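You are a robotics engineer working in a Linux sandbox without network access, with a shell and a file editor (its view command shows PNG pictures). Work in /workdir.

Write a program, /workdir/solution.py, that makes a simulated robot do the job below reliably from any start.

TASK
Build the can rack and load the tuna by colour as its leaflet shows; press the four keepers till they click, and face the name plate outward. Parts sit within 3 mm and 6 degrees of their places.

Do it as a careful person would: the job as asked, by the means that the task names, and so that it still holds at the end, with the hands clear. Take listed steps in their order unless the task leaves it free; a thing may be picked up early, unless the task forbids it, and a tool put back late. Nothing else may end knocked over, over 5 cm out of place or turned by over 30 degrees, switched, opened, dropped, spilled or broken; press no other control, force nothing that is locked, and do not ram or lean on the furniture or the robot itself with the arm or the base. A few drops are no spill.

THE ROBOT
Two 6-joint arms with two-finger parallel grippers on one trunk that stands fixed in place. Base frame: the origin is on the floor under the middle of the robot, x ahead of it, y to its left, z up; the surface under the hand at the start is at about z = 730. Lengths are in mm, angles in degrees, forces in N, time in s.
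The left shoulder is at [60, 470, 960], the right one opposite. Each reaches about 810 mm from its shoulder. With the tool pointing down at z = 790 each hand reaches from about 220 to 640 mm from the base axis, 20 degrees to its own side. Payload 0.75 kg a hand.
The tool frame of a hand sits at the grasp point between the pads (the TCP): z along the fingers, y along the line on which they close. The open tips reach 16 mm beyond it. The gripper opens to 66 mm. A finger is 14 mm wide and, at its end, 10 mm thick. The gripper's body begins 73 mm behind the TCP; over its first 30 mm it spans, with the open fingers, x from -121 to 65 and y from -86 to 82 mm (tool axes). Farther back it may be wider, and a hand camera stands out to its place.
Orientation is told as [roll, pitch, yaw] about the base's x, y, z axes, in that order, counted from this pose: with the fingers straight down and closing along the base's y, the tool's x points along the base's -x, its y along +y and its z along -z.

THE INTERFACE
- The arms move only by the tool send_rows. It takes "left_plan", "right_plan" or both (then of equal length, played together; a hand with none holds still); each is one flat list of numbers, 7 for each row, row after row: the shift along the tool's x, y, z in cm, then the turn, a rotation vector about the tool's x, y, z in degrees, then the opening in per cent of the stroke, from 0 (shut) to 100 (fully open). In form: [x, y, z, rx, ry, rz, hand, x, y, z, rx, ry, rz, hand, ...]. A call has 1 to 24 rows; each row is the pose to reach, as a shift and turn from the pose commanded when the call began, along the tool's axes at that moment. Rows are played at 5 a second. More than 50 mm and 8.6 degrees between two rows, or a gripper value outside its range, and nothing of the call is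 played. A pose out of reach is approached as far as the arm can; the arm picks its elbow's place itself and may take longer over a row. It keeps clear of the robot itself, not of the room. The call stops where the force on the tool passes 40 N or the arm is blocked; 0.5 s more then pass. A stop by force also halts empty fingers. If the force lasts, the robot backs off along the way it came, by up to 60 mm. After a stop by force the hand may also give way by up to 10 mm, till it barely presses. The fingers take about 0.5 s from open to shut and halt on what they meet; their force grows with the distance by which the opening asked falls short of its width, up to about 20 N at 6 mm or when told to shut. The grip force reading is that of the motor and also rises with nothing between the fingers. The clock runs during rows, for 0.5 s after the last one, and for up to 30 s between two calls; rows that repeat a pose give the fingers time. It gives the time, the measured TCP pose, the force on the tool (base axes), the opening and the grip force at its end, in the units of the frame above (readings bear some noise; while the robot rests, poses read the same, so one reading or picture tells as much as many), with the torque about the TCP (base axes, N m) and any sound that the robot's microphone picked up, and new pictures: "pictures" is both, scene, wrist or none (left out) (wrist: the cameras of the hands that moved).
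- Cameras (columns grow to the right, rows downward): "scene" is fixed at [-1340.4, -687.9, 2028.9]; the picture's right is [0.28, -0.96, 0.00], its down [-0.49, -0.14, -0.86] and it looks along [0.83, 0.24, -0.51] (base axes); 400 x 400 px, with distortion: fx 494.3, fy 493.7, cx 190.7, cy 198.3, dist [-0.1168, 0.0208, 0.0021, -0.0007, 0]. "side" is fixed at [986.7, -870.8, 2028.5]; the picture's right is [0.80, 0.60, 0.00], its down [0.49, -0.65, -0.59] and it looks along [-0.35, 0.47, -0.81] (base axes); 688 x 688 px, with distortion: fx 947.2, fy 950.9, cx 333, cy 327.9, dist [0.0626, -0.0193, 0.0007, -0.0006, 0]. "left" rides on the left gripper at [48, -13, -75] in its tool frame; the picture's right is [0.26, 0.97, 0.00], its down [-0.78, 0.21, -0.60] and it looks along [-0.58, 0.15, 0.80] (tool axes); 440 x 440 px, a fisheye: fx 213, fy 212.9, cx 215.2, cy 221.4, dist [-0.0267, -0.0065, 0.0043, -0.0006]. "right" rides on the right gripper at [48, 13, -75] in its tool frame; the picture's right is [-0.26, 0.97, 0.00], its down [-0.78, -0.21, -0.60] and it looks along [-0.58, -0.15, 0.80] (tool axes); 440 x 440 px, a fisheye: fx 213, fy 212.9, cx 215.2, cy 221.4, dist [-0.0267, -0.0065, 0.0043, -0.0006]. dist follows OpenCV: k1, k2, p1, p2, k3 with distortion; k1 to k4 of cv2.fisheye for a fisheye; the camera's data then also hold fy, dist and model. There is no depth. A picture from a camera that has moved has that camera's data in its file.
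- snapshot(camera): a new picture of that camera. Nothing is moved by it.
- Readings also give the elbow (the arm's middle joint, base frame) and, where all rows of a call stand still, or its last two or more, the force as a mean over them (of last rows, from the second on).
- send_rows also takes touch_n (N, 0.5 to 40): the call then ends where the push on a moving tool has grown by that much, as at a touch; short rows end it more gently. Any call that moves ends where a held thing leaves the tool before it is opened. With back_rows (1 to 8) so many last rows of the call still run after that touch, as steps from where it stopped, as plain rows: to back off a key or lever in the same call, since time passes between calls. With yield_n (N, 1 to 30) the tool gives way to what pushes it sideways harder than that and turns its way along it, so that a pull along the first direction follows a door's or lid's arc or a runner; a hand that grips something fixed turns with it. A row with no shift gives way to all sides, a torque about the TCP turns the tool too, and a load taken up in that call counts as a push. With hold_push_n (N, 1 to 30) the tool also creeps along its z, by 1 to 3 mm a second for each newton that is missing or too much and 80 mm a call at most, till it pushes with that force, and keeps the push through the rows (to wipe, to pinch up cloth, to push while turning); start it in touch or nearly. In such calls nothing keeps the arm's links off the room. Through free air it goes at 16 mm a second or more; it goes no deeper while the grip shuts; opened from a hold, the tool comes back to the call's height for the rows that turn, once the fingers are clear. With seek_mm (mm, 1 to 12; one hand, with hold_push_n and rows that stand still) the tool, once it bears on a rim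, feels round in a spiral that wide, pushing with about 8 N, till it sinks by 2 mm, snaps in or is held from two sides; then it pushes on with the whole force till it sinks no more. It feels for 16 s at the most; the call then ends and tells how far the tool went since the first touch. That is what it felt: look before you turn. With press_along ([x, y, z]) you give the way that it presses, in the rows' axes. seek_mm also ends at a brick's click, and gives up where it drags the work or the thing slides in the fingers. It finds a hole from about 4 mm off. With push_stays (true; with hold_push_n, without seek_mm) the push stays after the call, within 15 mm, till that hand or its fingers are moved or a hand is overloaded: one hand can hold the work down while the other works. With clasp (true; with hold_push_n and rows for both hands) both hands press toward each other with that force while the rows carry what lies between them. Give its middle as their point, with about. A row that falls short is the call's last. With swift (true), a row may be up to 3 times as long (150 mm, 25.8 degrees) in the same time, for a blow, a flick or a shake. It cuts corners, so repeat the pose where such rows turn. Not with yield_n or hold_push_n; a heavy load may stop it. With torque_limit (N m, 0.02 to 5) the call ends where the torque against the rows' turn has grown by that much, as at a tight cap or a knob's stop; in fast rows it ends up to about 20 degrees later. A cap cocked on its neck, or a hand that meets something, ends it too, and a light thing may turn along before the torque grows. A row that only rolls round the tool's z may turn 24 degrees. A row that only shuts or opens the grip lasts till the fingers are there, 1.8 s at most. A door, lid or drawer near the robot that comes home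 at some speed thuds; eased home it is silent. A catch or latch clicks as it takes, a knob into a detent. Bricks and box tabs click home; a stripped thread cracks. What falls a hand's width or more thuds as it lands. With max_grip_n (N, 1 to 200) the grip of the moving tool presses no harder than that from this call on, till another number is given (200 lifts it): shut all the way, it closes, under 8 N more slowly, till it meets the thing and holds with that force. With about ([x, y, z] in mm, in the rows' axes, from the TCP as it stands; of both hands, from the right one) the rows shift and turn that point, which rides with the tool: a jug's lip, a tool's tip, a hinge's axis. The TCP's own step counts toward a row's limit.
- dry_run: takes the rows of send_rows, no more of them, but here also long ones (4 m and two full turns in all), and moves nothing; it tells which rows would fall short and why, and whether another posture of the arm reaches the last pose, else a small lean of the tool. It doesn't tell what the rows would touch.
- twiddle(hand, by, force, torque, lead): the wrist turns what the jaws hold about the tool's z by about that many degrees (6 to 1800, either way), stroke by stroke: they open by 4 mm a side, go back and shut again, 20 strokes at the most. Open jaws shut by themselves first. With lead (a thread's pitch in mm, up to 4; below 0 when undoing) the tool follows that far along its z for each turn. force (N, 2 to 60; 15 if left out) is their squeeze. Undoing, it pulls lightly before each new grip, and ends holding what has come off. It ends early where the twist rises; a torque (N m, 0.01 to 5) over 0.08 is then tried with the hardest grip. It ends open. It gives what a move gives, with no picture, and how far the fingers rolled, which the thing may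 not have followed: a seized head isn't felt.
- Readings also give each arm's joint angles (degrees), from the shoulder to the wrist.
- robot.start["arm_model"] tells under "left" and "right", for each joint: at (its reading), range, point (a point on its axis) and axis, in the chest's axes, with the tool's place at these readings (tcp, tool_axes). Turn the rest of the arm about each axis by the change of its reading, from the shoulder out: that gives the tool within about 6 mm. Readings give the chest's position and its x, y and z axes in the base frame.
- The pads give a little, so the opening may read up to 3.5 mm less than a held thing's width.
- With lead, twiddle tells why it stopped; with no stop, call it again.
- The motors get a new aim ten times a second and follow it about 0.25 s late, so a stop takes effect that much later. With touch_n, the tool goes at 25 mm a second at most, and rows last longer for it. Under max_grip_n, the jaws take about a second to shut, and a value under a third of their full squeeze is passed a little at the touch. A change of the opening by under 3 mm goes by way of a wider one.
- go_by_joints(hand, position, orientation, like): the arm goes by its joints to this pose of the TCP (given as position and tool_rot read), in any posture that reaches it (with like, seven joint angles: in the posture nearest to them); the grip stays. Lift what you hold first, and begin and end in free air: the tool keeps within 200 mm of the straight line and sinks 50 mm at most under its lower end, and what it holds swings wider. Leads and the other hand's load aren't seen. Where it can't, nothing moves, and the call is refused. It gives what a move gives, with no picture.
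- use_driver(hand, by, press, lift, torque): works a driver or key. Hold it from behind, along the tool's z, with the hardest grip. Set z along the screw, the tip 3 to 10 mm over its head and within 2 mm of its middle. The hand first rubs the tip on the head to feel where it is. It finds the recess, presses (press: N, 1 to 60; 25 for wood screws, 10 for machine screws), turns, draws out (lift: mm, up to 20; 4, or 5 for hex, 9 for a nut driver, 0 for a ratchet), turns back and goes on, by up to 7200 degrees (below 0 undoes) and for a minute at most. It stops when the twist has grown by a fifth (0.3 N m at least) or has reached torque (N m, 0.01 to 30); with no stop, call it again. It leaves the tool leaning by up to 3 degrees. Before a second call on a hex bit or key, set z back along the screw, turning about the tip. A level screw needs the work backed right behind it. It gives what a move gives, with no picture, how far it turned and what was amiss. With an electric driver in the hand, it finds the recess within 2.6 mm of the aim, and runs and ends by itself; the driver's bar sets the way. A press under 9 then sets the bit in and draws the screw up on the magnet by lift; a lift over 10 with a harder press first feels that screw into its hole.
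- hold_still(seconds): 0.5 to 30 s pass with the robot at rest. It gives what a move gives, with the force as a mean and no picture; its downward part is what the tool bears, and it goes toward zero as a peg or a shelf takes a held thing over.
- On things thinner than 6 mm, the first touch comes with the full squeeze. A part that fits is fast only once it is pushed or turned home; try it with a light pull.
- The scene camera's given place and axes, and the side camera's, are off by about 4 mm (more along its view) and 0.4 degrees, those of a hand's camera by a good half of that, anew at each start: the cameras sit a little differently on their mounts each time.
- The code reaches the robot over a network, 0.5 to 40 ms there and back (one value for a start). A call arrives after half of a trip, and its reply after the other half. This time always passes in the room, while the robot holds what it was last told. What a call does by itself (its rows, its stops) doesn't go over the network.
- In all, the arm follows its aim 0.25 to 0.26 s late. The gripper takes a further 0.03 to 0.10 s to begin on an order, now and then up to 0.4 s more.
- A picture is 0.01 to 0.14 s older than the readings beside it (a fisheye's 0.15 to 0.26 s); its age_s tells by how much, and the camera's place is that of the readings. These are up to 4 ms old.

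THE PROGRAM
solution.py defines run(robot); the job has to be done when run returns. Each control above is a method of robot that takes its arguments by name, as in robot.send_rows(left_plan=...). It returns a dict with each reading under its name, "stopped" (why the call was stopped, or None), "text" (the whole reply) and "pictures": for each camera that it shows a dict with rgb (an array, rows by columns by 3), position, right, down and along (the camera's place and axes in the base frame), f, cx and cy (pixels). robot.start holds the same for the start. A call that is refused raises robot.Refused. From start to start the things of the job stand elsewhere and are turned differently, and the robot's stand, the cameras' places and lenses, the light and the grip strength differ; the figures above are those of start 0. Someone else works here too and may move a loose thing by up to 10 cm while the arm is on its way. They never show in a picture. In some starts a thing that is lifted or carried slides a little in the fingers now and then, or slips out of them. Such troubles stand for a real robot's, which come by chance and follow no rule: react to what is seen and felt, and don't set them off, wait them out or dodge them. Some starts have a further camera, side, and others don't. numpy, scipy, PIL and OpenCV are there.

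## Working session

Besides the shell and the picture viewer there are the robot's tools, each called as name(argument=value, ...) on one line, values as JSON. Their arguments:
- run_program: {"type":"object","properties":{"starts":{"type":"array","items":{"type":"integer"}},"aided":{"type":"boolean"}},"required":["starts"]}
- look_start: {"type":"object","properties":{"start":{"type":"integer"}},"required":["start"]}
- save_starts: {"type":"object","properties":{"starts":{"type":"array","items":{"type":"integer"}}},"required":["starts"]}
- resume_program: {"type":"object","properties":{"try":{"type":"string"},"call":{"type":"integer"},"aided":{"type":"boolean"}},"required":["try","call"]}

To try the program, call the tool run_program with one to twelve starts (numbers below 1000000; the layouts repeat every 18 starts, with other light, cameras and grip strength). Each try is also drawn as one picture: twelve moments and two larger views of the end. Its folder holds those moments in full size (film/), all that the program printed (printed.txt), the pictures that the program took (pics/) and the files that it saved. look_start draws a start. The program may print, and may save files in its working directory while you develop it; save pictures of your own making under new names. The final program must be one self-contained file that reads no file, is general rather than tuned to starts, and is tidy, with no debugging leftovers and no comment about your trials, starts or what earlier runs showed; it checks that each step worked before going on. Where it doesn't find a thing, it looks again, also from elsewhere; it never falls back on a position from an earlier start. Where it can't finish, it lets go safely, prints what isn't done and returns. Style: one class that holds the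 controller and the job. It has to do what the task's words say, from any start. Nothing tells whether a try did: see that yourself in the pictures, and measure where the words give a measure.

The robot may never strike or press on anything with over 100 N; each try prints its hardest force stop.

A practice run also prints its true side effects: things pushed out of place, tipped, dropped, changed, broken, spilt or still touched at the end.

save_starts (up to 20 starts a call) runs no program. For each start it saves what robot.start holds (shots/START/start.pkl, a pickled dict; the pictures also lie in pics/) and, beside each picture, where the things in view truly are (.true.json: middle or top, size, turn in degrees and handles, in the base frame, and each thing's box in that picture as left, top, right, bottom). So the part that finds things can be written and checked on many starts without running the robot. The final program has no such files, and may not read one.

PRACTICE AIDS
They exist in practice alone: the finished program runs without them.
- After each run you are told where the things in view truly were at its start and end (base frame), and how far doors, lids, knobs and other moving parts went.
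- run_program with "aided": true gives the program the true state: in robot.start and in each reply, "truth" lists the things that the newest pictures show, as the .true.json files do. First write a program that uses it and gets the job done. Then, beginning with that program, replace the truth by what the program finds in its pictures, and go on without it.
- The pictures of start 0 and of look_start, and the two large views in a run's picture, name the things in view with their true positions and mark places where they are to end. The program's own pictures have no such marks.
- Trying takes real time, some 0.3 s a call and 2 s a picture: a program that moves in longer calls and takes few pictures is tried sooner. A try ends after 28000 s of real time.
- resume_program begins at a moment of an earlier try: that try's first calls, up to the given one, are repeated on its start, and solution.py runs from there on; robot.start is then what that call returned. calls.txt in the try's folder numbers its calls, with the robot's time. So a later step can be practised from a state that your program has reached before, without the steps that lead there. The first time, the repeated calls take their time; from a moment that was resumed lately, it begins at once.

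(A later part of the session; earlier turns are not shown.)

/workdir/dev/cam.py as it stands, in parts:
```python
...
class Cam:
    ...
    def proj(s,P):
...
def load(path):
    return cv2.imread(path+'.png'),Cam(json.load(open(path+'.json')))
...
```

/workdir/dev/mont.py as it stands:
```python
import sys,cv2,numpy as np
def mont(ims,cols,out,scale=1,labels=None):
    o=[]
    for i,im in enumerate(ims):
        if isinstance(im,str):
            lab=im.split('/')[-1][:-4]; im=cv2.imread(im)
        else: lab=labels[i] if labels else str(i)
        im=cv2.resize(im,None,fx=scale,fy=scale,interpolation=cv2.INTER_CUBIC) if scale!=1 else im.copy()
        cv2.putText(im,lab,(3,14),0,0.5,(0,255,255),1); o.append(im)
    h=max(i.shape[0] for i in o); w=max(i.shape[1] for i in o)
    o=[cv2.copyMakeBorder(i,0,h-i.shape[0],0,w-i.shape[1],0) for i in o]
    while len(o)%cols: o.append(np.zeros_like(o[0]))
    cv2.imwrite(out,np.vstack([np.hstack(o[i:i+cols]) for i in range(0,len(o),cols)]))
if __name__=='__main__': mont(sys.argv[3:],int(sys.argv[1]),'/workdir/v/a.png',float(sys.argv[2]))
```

run_program(starts=[1,9])

```text
start 1: the program ran to its end; ended at 106 s after 114 calls; force stops 0; side effects: none; picture: runs/005_start1/film.png
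truly, at the start (base frame, mm): bamboo plinth middle [486.0, -5.0, 752.0], turned -90.0 degrees; stepped side middle [514.0, 277.0, 789.0], turned 180.0 degrees; stepped side middle [566.0, 277.0, 789.0], turned 180.0 degrees; collared rod middle [308.0, 277.0, 759.0], turned -90.0 degrees; collared rod middle [348.0, 277.0, 759.0], turned -90.0 degrees; collared rod middle [388.0, 277.0, 759.0], turned -90.0 degrees; collared rod middle [428.0, 277.0, 759.0], turned -90.0 degrees; small tuna can middle [324.0, -318.0, 778.0], turned 180.0 degrees; small tuna can middle [434.0, -256.0, 778.0], turned 180.0 degrees; small tuna can middle [324.0, -194.0, 778.0], turned 180.0 degrees; small tuna can middle [324.0, -380.0, 778.0], turned 180.0 degrees; small tuna can middle [434.0, -318.0, 778.0], turned 180.0 degrees; small tuna can middle [324.0, -256.0, 778.0], turned 180.0 degrees; small tuna can middle [434.0, -194.0, 778.0], turned 180.0 degrees; small tuna can middle [434.0, -380.0, 778.0], turned 180.0 degrees; name plate middle [325.0, -5.0, 764.0], turned -90.0 degrees
truly, at the end (base frame, mm): bamboo plinth middle [486.0, -5.0, 752.0], turned -90.0 degrees; stepped side middle [514.0, 277.0, 789.0], turned 180.0 degrees; stepped side middle [566.0, 277.0, 789.0], turned 180.0 degrees; collared rod middle [308.0, 277.0, 759.0], turned -90.0 degrees; collared rod middle [348.0, 277.0, 759.0], turned -90.0 degrees; collared rod middle [388.0, 277.0, 759.0], turned -90.0 degrees; collared rod middle [428.0, 277.0, 759.0], turned -90.0 degrees; small tuna can middle [324.0, -318.0, 778.0], turned 180.0 degrees; small tuna can middle [434.0, -256.0, 778.0], turned 180.0 degrees; small tuna can middle [324.0, -194.0, 778.0], turned 180.0 degrees; small tuna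 can middle [324.0, -380.0, 778.0], turned 180.0 degrees; small tuna can middle [434.0, -318.0, 778.0], turned 180.0 degrees; small tuna can middle [324.0, -256.0, 778.0], turned 180.0 degrees; small tuna can middle [434.0, -194.0, 778.0], turned 180.0 degrees; small tuna can middle [434.0, -380.0, 778.0], turned 180.0 degrees; name plate middle [325.0, -5.0, 764.0], turned -90.0 degrees
3 -0.1] F [ 0.6 -0.2 -2.7] w 66.0 
left t 82.1 cmd [430.  45. 815.] [0. 0. 0.] err [-4.4 -1.5  4.5] [ 0.   0.2 -0.3] F [-5.9  7.4  1. ] w 66.0 
left t 82.8 cmd [434.4  46.5 802.5] [0. 0. 0.] err [-5.8 -2.8  3.3] [ 0.2  0.3 -0.1] F [-6.9  6.3  0.5] w 66.0 
left t 83.5 cmd [434.4  46.5 832.5] [0. 0. 0.] err [ -7.9  -0.6 -14.1] [ 1.3  1.3 -0.1] F [-0.1 -0.6 -3.2] w 66.0 
left t 84.8 cmd [335.  -5. 840.] [0. 0. 0.] err [-2.4 -0.4 -8.7] [ 1.1  0.5 -0.2] F [ 4.8 -8.7 -2.1] w 66.0 
left t 85.5 cmd [335.  -5. 870.] [0. 0. 0.] err [ -3.9   2.4 -10.6] [ 1.5  0.7 -0.2] F [ 0.  -1.2 -2.5] w 66.0 
left t 87.9 cmd [323.4  -2.2 840.9] [  0. -15. -60.] err [-0.4  0.4 -8.7] [0.8 0.4 0.3] F [ 3.4 -6.2 -1.8] w 66.0 
left t 90.2 cmd [ 330.  300. 1008.] [0. 0. 0.] err [ 0.5 -1.3 -1.1] [-0.6 -0.2 -0.4] F [ 4.6 -2.4  1.5] w 66.0 
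left t 90.9 cmd [ 329.5  301.3 1001.1] [0. 0. 0.] err [-0.5 -1.1 -0.1] [-0.6  0.  -0.3] F [ 3.3 -3.7  1.5] w 66.0 
right t 91.6 cmd [ 347.  -349.5  979.4] [ 0.  0. -0.] err [-0.5 -2.8 -5.2] [-0.4  0.8 -0.1] F [ 0.1 -0.4 -2.1] w 66.0 
right t 93.1 cmd [ 354. -256.  868.] [ 0.  0. -0.] err [-1.2 -4.  -0.3] [-0.4  0.1 -0.2] F [-3.3 -3.2  0.6] w 66.0 
right t 93.9 cmd [ 355.2 -252.   860.3] [ 0.  0. -0.] err [-0.5 -3.7 -0.3] [-0.4  0.1 -0.2] F [-2.8 -2.7  1.5] w 66.0 
right t 94.6 cmd [ 355.2 -252.   890.3] [ 0.  0. -0.] err [-2.  -3.3 -6.1] [-0.9  0.7 -0.2] F [ 0.1 -1.3 -2.9] w 66.0 
right t 96.3 cmd [ 464. -380.  868.] [0. 0. 0.] err [-1.5  2.3  3.5] [ 0.   0.1 -0.3] F [-5.  -0.8  0.3] w 66.0 
right t 97.0 cmd [ 465.5 -382.3  856.5] [0. 0. 0.] err [1.6 3.9 5.6] [ 0.1 -0.4 -0.1] F [0.7 0.6 2.2] w 66.0 
right t 97.8 cmd [ 465.5 -382.3  886.5] [0. 0. 0.] err [-3.2  2.6 -7.7] [-0.2  1.2  0.1] F [ 0.4  0.9 -2.3] w 66.0 
right t 100.5 cmd [ 434.8 -377.7  887.4] [ -0. -25.  70.] err [ 1.3  3.1 -2.7] [0.2 0.3 0.1] F [ 4.6  1.  -2. ] w 66.0 
right t 101.2 cmd [ 433.6 -380.8  882.1] [ -0. -25.  70.] err [2.2 3.3 0.6] [ 0.3 -0.   0. ] F [3.9 0.3 1. ] w 66.0 
right t 101.9 cmd [ 433.6 -380.8  912.1] [ -0. -25.  70.] err [-2.1  2.5 -6.8] [0.4 0.7 0.4] F [-0.4  0.1 -2.8] w 66.0 
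right t 104.7 cmd [ 516. -110.  870.] [-0.  0.  0.] err [ 0.6 -1.   2. ] [-0.4  0.1  0.3] F [-9.8 -7.7 -0.1] w 66.0 
right t 105.4 cmd [ 515.4 -109.   860. ] [-0.  0.  0.] err [ 3.5 -0.3  6. ] [ 0.  -0.4 -0. ] F [1.7 0.6 2.5] w 66.0 
right t 106.2 cmd [ 515.4 -109.   890. ] [-0.  0.  0.] err [ 1.2 -2.  -3.5] [-0.7  0.5  0. ] F [-4.9 -4.  -1.3] w 66.0 
too far [506.  -5. 912.] 662.0495902876158

start 9: the program ran to its end; ended at 28 s after 25 calls; force stops 0; side effects: none; picture: runs/005_start9/film.png
truly, at the start (base frame, mm): bamboo plinth middle [531.0, -100.0, 752.0], turned -89.0 degrees; stepped side middle [554.0, 182.0, 789.0], turned -179.0 degrees; stepped side middle [606.0, 183.0, 789.0], turned -179.0 degrees; collared rod middle [348.0, 179.0, 759.0], turned -89.0 degrees; collared rod middle [388.0, 179.0, 759.0], turned -89.0 degrees; collared rod middle [428.0, 180.0, 759.0], turned -89.0 degrees; collared rod middle [468.0, 181.0, 759.0], turned -89.0 degrees; small tuna can middle [374.0, -416.0, 778.0], turned -179.0 degrees; small tuna can middle [483.0, -352.0, 778.0], turned -179.0 degrees; small tuna can middle [372.0, -292.0, 778.0], turned -179.0 degrees; small tuna can middle [375.0, -478.0, 778.0], turned -179.0 degrees; small tuna can middle [484.0, -414.0, 778.0], turned -179.0 degrees; small tuna can middle [373.0, -354.0, 778.0], turned -179.0 degrees; small tuna can middle [482.0, -290.0, 778.0], turned -179.0 degrees; small tuna can middle [485.0, -476.0, 778.0], turned -179.0 degrees; name plate middle [370.0, -103.0, 764.0], turned -89.0 degrees
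truly, at the end (base frame, mm): bamboo plinth middle [531.0, -100.0, 752.0], turned -89.0 degrees; stepped side middle [554.0, 182.0, 789.0], turned -179.0 degrees; stepped side middle [606.0, 183.0, 789.0], turned -179.0 degrees; collared rod middle [348.0, 179.0, 759.0], turned -89.0 degrees; collared rod middle [388.0, 179.0, 759.0], turned -89.0 degrees; collared rod middle [428.0, 180.0, 759.0], turned -89.0 degrees; collared rod middle [468.0, 181.0, 759.0], turned -89.0 degrees; small tuna can middle [373.0, -416.0, 779.0], turned -179.0 degrees; small tuna can middle [483.0, -352.0, 778.0], turned -179.0 degrees; small tuna can middle [372.0, -292.0, 778.0], turned -179.0 degrees; small tuna can middle [371.0, -478.0, 778.0], turned 1.0 degrees; small tuna can middle [483.0, -414.0, 778.0], turned -179.0 degrees; small tuna can middle [372.0, -354.0, 779.0], turned -179.0 degrees; small tuna can middle [482.0, -290.0, 778.0], turned -179.0 degrees; small tuna can middle [439.0, -472.0, 772.0], turned 76.0 degrees; name plate middle [370.0, -103.0, 764.0], turned -89.0 degrees
0.] [ 1.2  0.8 -0.4] err [-0.3 -1.7 -0.2] [-0.6  0.2  0.2] F [ 4.1 -2.6  1.9] w 66.1 
too far [ 651. -400.  900.] 611.4958871488835
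too far [ 731. -400.  787.] 675.2848436030532
right t 5.2 cmd [ 730.1 -400.   795.7] [ -0. -30.   0.] err [-1.   3.7 -1.2] [0.2 1.  0.1] F [-10.2  -0.5   2.3] w 65.8 
right t 5.9 cmd [ 731.  -403.7  788.8] [ -0. -30.   0.] err [-1.5  4.4 -1.6] [0.1 1.  0.2] F [-9.8 -0.2  2.5] w 65.8 
too far [ 715.53460969 -374.82531755  787.65063509] 605.6960256332295
too far [ 721. -400.  807.] 666.462016922195
too far [ 715.53460969 -425.17468245  787.65063509] 619.7317772126096
right t 7.1 cmd [ 731.  -403.7  888.8] [ -0. -30.   0.] err [ -3.1   3.4 -22.4] [-0.1  2.4  0.2] F [ 1.8  0.2 -2.6] w 65.8 
right t 9.2 cmd [ 448. -545.  908.] [0. 0. 0.] err [ 3.4  3.2 -4.2] [ 0.6  0.5 -0.3] F [ 5.3 -1.2 -0.6] w 65.8 
right t 9.9 cmd [ 444.6 -548.2  904.2] [0. 0. 0.] err [ 1.7  5.1 -4.2] [ 0.7  0.8 -0.2] F [ 5.5 -0.7 -1.4] w 65.8 
right t 11.4 cmd [ 528. -545.  795.] [0. 0. 0.] err [-2.1  0.4  1.2] [ 0.6  0.5 -0.3] F [-5.   0.   1.3] w 65.8 
right t 12.2 cmd [ 530.1 -545.4  785.8] [0. 0. 0.] err [-1.7  0.7  1.5] [ 0.6  0.5 -0.3] F [-4.8  1.1  1.7] w 65.8 
right t 13.8 cmd [ 527.1 -545.   795.7] [ -0. -30.  -0.] err [ 0.8  5.8 -6.1] [0.8 1.  0.3] F [ 5.7  0.5 -2.8] w 65.8 
right t 14.5 cmd [ 526.2 -550.8  793.7] [ -0. -30.  -0.] err [ 1.8  6.1 -3.5] [0.8 0.6 0.2] F [ 2.8  0.7 -1. ] w 65.8 
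right t 16.8 cmd [ 512.5 -519.8  795.7] [ -0. -30.  60.] err [ 8.2 -5.4 13.5] [ 0.5 -1.4 -2.1] F [-1.3 -2.6 14.3] w 64.9 
right t 17.6 cmd [ 504.4 -514.5  774.1] [ -0. -30.  60.] err [ 3.4 -0.9  3.8] [ 0.3 -0.4 -0.5] F [ 1.5 -1.8  3.2] w 65.8 
right t 20.1 cmd [ 518. -545.  815.] [ 0.  0. -0.] err [-1.9 -0.2 -0.6] [ 0.4  0.3 -0. ] F [-5.8  0.6  2.3] w 65.9 
right t 20.9 cmd [ 519.9 -544.8  807.6] [ 0.  0. -0.] err [-2.1 -0.3  0.2] [ 0.4  0.3 -0. ] F [-4.1  0.   0.7] w 65.9 
right t 23.4 cmd [ 512.5 -570.2  795.7] [  0. -30. -60.] err [ 2.2 -0.7  1.4] [ 0.5 -0.2  0. ] F [ 2.3 -0.7  0.4] w 65.9 
right t 24.2 cmd [ 510.4 -569.4  786.2] [  0. -30. -60.] err [ 2.2 -0.4  3.9] [ 0.5 -0.2 -0.3] F [-1.4 -0.6  1.9] w 65.9 
right t 25.3 cmd [ 510.4 -569.4  886.2] [  0. -30. -60.] err [-3.3 -0.2 -9.4] [ 0.5  1.3 -0.5] F [ 0.1  0.5 -2.2] w 65.9 
right t 27.7 cmd [ 350. -350.  958.] [-0.  0. -0.] err [-1.1 -3.2 -4.7] [-0.4  0.8 -0.6] F [ 0.7  0.6 -2.5] w 65.9 
right t 28.4 cmd [ 351.1 -346.8  954.7] [-0.  0. -0.] err [-1.4 -3.2 -1. ] [-0.2  0.5 -0.2] F [-2.4 -2.7 -1.2] w 65.9
```

```bash
cd /workdir; ls runs; grep "too far" runs/00[56]*/printed.txt;  ls runs/00[56]*/pics/*.png | wc -l
```

```text
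002_start5
003_start5
004_start5
005_start1
005_start9
runs/005_start1/printed.txt:too far [506.  -5. 912.] 662.0495902876158
runs/005_start9/printed.txt:too far [ 651. -400.  900.] 611.4958871488835
runs/005_start9/printed.txt:too far [ 731. -400.  787.] 675.2848436030532
runs/005_start9/printed.txt:too far [ 715.53460969 -374.82531755  787.65063509] 605.6960256332295
runs/005_start9/printed.txt:too far [ 721. -400.  807.] 666.462016922195
runs/005_start9/printed.txt:too far [ 715.53460969 -425.17468245  787.65063509] 619.7317772126096
44
```

```bash
cd /workdir; python3 -c "
import sys;sys.path.insert(0,'dev')
from cam import *; from mont import mont
import glob
a=sorted(f for f in glob.glob('runs/005_start1/pics/*.png') if '000_' not in f); b=sorted(f for f in glob.glob('runs/005_start9/pics/*.png') if '000_' not in f)
fs=a[:10]+b[:2]
mont([cv2.imread(f)[10:250,90:350] for f in fs],4,'v/a.png',1.7,[f[-13:-4] for f in fs])
print([f[-13:-4] for f in a],[f[-13:-4] for f in b])
"
```

```text
['007_right', '009_right', '013_right', '016_right', '020_right', '026_right', '028_right', '032_right', '035_right', '039_right', '/047_left', '/052_left', '/056_left', '/060_left', '/063_left', '/068_left', '/072_left', '/077_left', '/082_left', '/086_left', '/091_left', '/095_left', '/099_left', '/103_left', '/107_left', '/110_left', '117_right', '122_right', '126_right', '131_right'] ['005_right', '012_right', '015_right', '019_right', '022_right', '026_right']
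```

View /workdir/v/a.png

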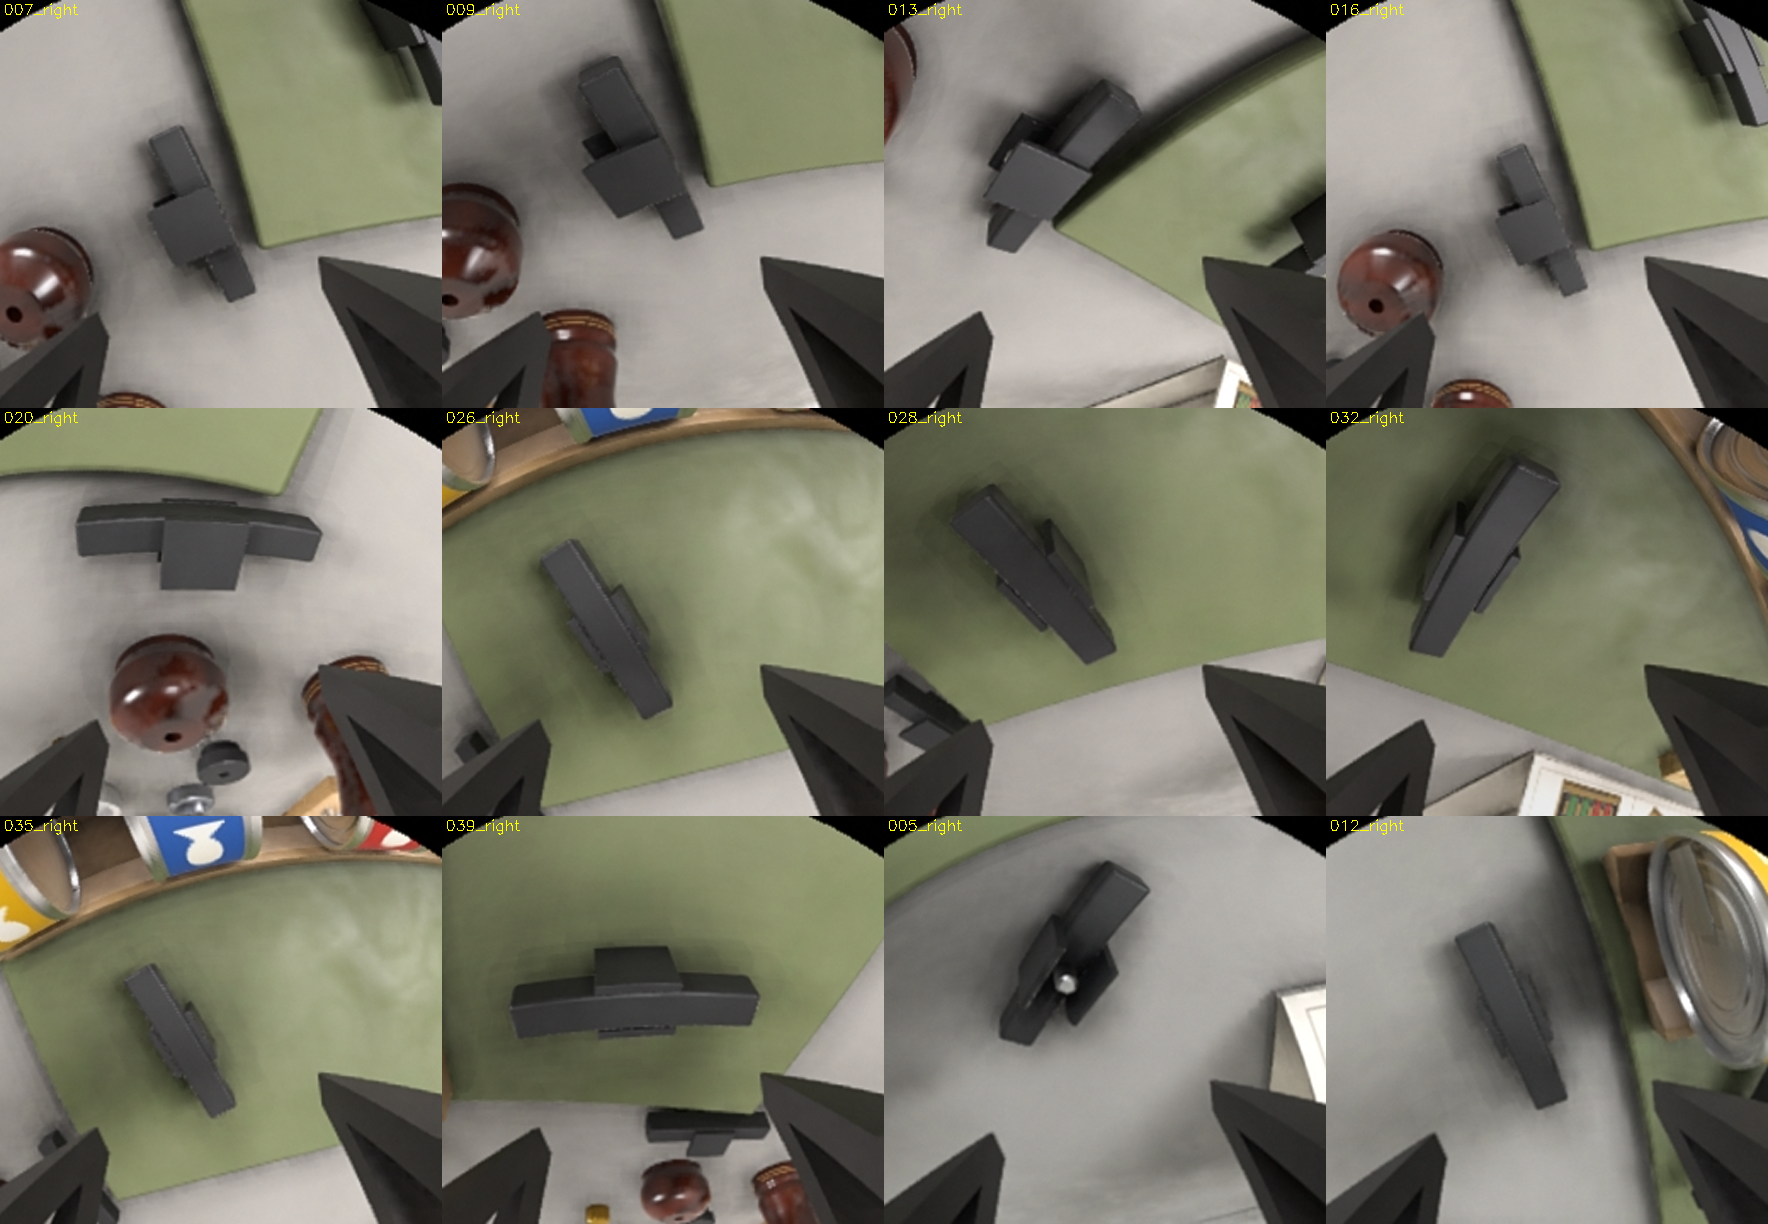

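```bash
cd /workdir; P=runs/005_start1/pics; python3 dev/mont.py 3 1.35 $P/{047,052,056,060,063,072}_left.png; cp v/a.png v/b.png;  python3 dev/mont.py 4 1.05 $P/{077,082,091,095,099,103,107,110}_left.png $P/{117,122,126,131}_right.png
```

```text
(no output)
```

View /workdir/v/b.png

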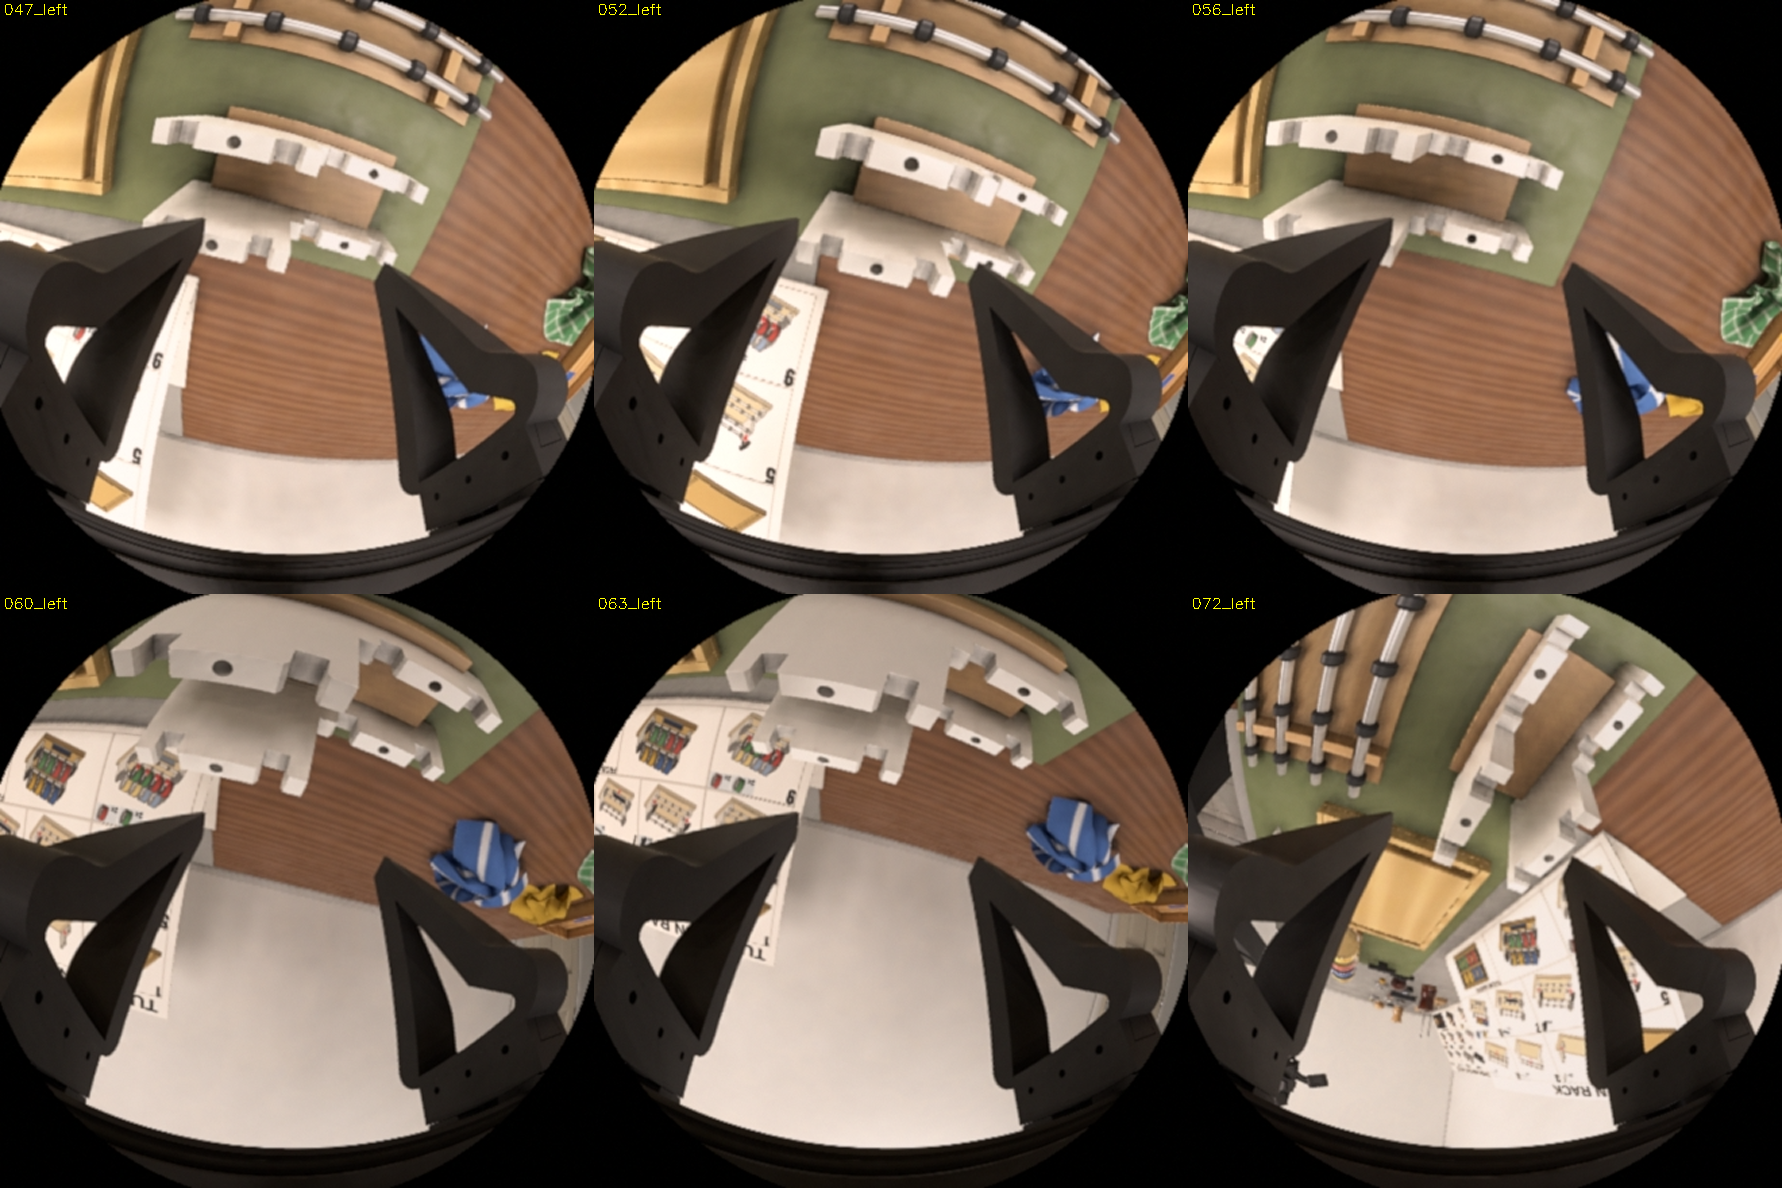

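View /workdir/v/a.png

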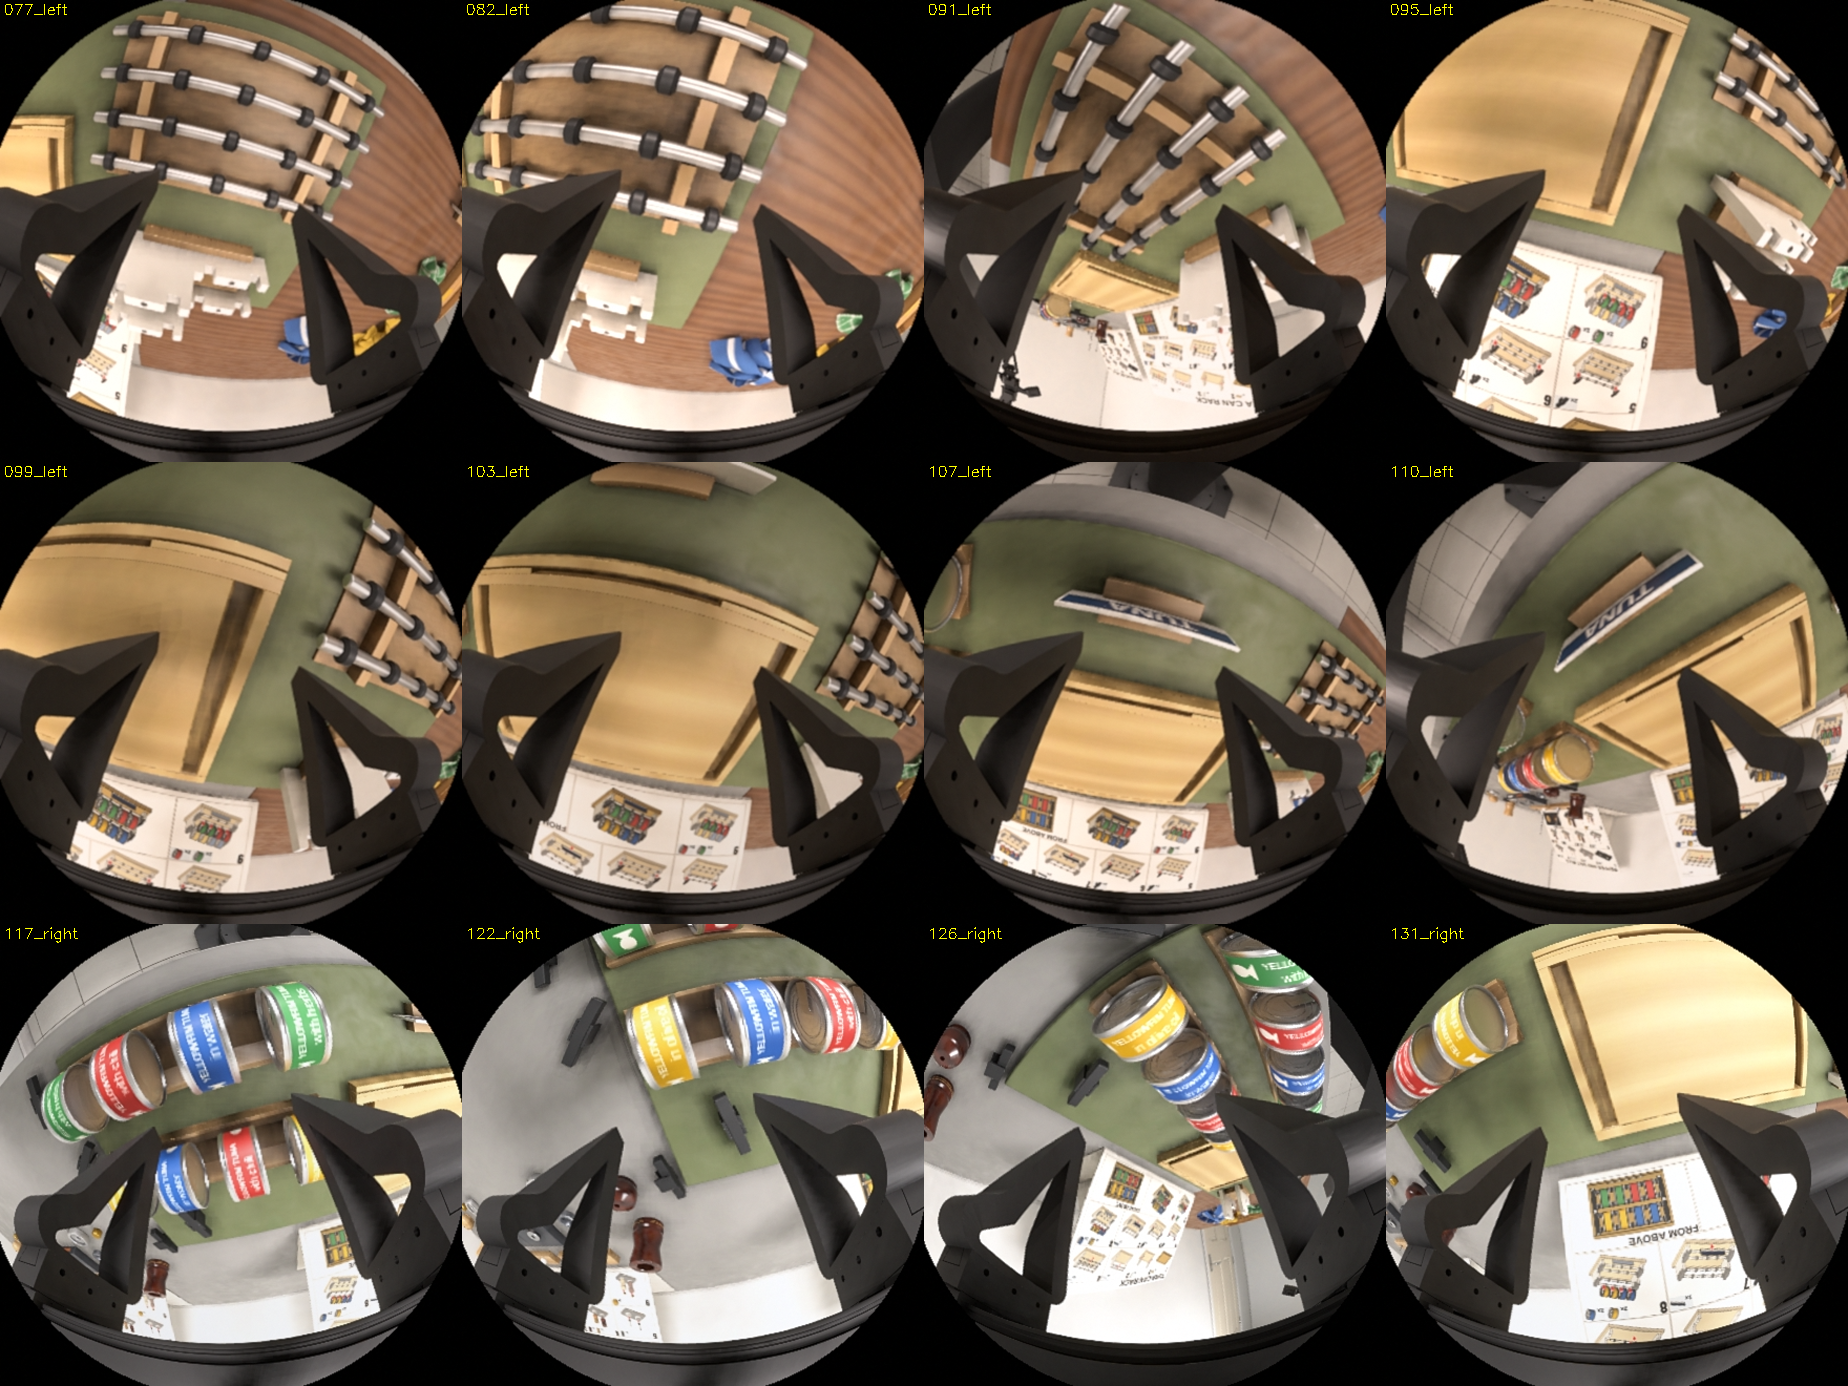

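```bash
cd /workdir
cat > dev/vis0.py <<'EOF'
import numpy as np, cv2, json
from scipy.spatial.transform import Rotation as Rot
from scipy.optimize import least_squares
import sys; sys.path.insert(0,'/workdir/dev')
from cam import *
def T(p=(0,0,0),R=None,yaw=0):
    M=np.eye(4); M[:3,3]=p; M[:3,:3]=Rot.from_euler('z',yaw,degrees=True).as_matrix() if R is None else R; return M
def ap(M,P): return P@M[:3,:3].T+M[:3,3]
def ex(v): return T(v[:3],Rot.from_rotvec(v[3:6],degrees=True).as_matrix())
def camT(c): return T(c.p,c.R)
def setcam(c,M): c.p=M[:3,3].copy(); c.R=M[:3,:3].copy()
def pnp(c,P,uv):
    M0=camT(c)
    def f(v):
        setcam(c,M0@ex(v)); return np.r_[(c.proj(P)-uv).ravel(),v*0.01]
    r=least_squares(f,np.zeros(6)); f(r.x); return r
def plane(im,c,o,a,b,ra,rb,res):
    A,B=np.meshgrid(np.arange(*ra,res),np.arange(rb[1],rb[0],-res))
    uv=c.proj(np.array(o)+A[...,None]*np.array(a)+B[...,None]*np.array(b)).astype(np.float32)
    out=cv2.remap(im,uv[...,0],uv[...,1],cv2.INTER_CUBIC)
    for t in range(int(np.ceil(ra[0]/10))*10,ra[1],10):
        x=int((t-ra[0])/res); cv2.line(out,(x,out.shape[0]-8),(x,out.shape[0]),(0,0,255),1)
        if t%20==0: cv2.putText(out,str(t),(x-8,out.shape[0]-10),0,.35,(0,0,255),1)
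    for t in range(int(np.ceil(rb[0]/10))*10,rb[1],10):
        y=int((rb[1]-t)/res); cv2.line(out,(0,y),(8,y),(0,0,255),1); cv2.putText(out,str(t),(10,y+4),0,.35,(0,0,255),1)
    return out
EOF
python3 -c "
import sys;sys.path.insert(0,'dev')
from vis0 import *; from mont import mont
P='runs/005_start1/pics/'
im=cv2.imread(P+'060_left.png'); cv2.imwrite('v/a.png',cv2.resize(im[0:170,60:400],None,fx=5,fy=5,interpolation=cv2.INTER_CUBIC))
im=cv2.imread(P+'099_left.png'); cv2.imwrite('v/b.png',cv2.resize(im[40:200,80:400],None,fx=5,fy=5,interpolation=cv2.INTER_CUBIC))
"
```

```text
(no output)
```

View /workdir/v/a.png

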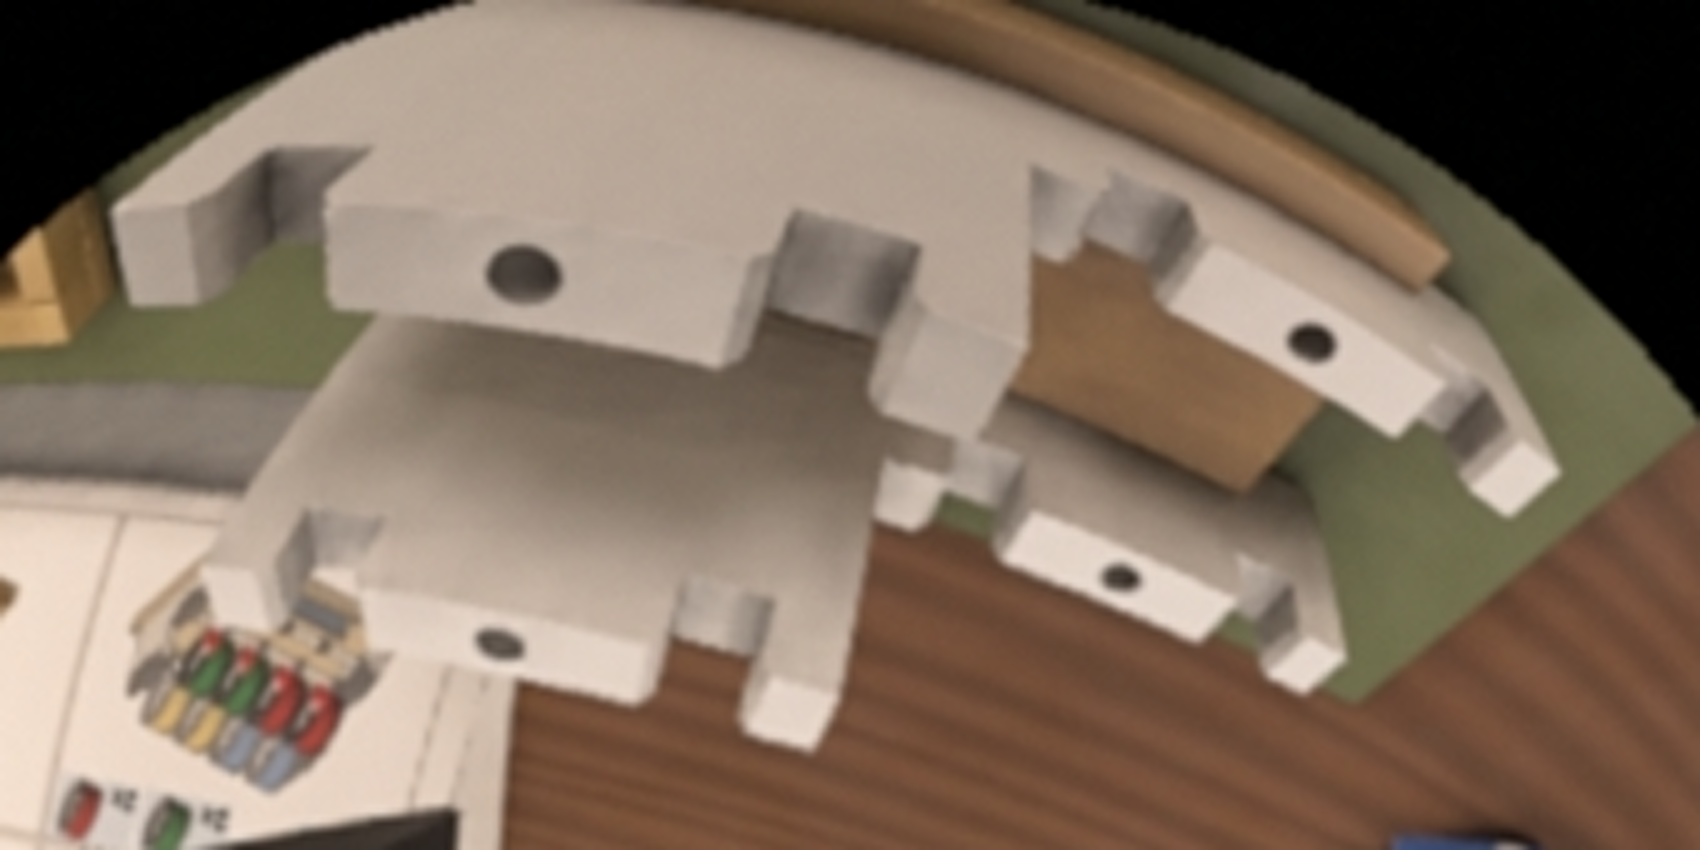

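View /workdir/v/b.png

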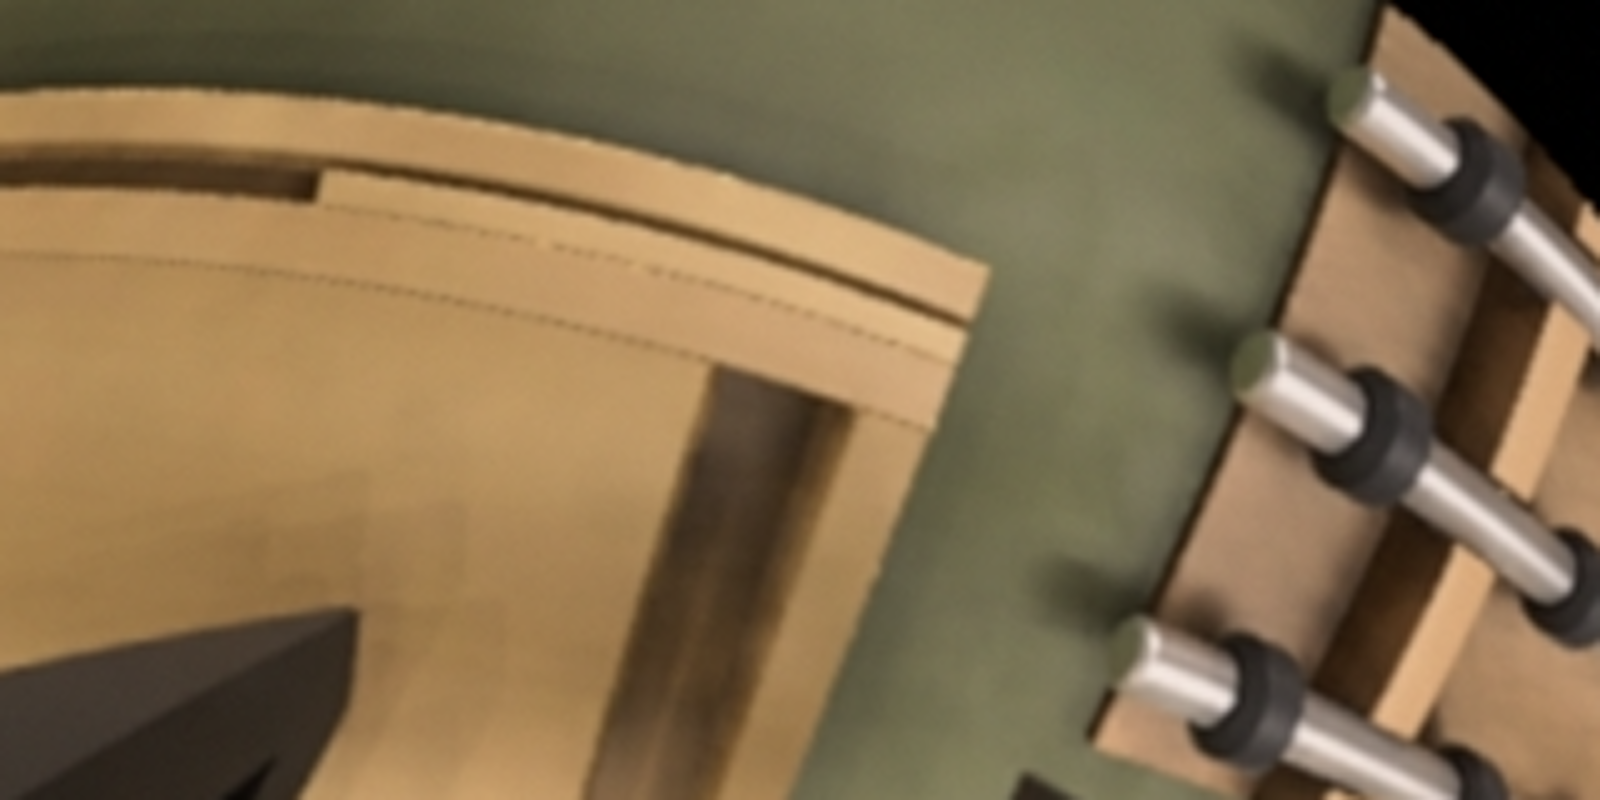

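```bash
cd /workdir; cat > dev/m1.py <<'EOF'
import sys;sys.path.insert(0,'dev')
from vis0 import *; from mont import mont
np.set_printoptions(linewidth=200,suppress=True,precision=2)
P='runs/005_start1/pics/'
im,c=load(P+'060_left'); M0=camT(c)
z=lambda X,Y:(60+(X+.5)/5-.5,(Y+.5)/5-.5)
def pts(g):
    si,sh,sl,zl=g
    L=[((508,78,833),(113,207)),((520,78,833),(130,302)),((514,sh,833),(523,273)),((508,si,833),(1027,350)),((520,si,833),(980,438)),((514,sl,zl),(1312,342)),((508,-78,zl),(1558,472)),((520,-78,zl),(1508,518)),((508,si,zl),(1030,165)),
    ((566,sh,833),(499,643)),((566,sl,zl),(1121,577)),((560,si,833),(838,690)),((572,si,833),(815,750)),((560,-78,zl),(1343,660)),((572,-78,zl),(1305,693)),((560,78,833),(205,568))]
    return np.array([(a[0],277-a[1],a[2]) for a,b in L]),np.array([z(*b) for a,b in L])
def f(v):
    setcam(c,M0@ex(v)); X,u=pts(v[6:]); return (c.proj(X)-u).ravel()
r=least_squares(f,np.r_[np.zeros(6),0,39,-39,803]); print(r.x,np.abs(f(r.x)).max())
def onx(X,Y,x):
    d=c.ray(z(X,Y))[0]; p=c.p+d*(x-c.p[0])/d[0]; return np.array([277-p[1],p[2]-746])
for p in [(187,203),(330,207),(745,260),(915,303),(275,148),(372,147),(797,210),(918,243),(1208,238),(1447,388),(1522,440),(1112,172),(1190,205)]: print(p,onx(*p,508))
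a=plane(im,c,(508,277,746),(0,-1,0),(0,0,1),(-90,90),(0,100),0.2)
im,c=load(P+'099_left')
z=lambda X,Y:(80+(X+.5)/5-.5,40+(Y+.5)/5-.5)
cv2.imwrite('v/a.png',a)
EOF
python3 dev/m1.py
```

```text
[ -4.2   -0.74   1.52  -0.19   1.65  -0.6    0.21  39.59 -38.93 788.87] 1.2219483926176622
(187, 203) [70.05 87.15]
(330, 207) [55.78 88.27]
(745, 260) [22.58 87.97]
(915, 303) [ 9.57 87.14]
(275, 148) [67.65 75.99]
(372, 147) [58.06 75.73]
(797, 210) [20.49 76.31]
(918, 243) [10.23 75.86]
(1208, 238) [-21.43  41.78]
(1447, 388) [-56.17  43.73]
(1522, 440) [-70.61  42.17]
(1112, 172) [-10.02  33.76]
(1190, 205) [-20.33  32.41]
```

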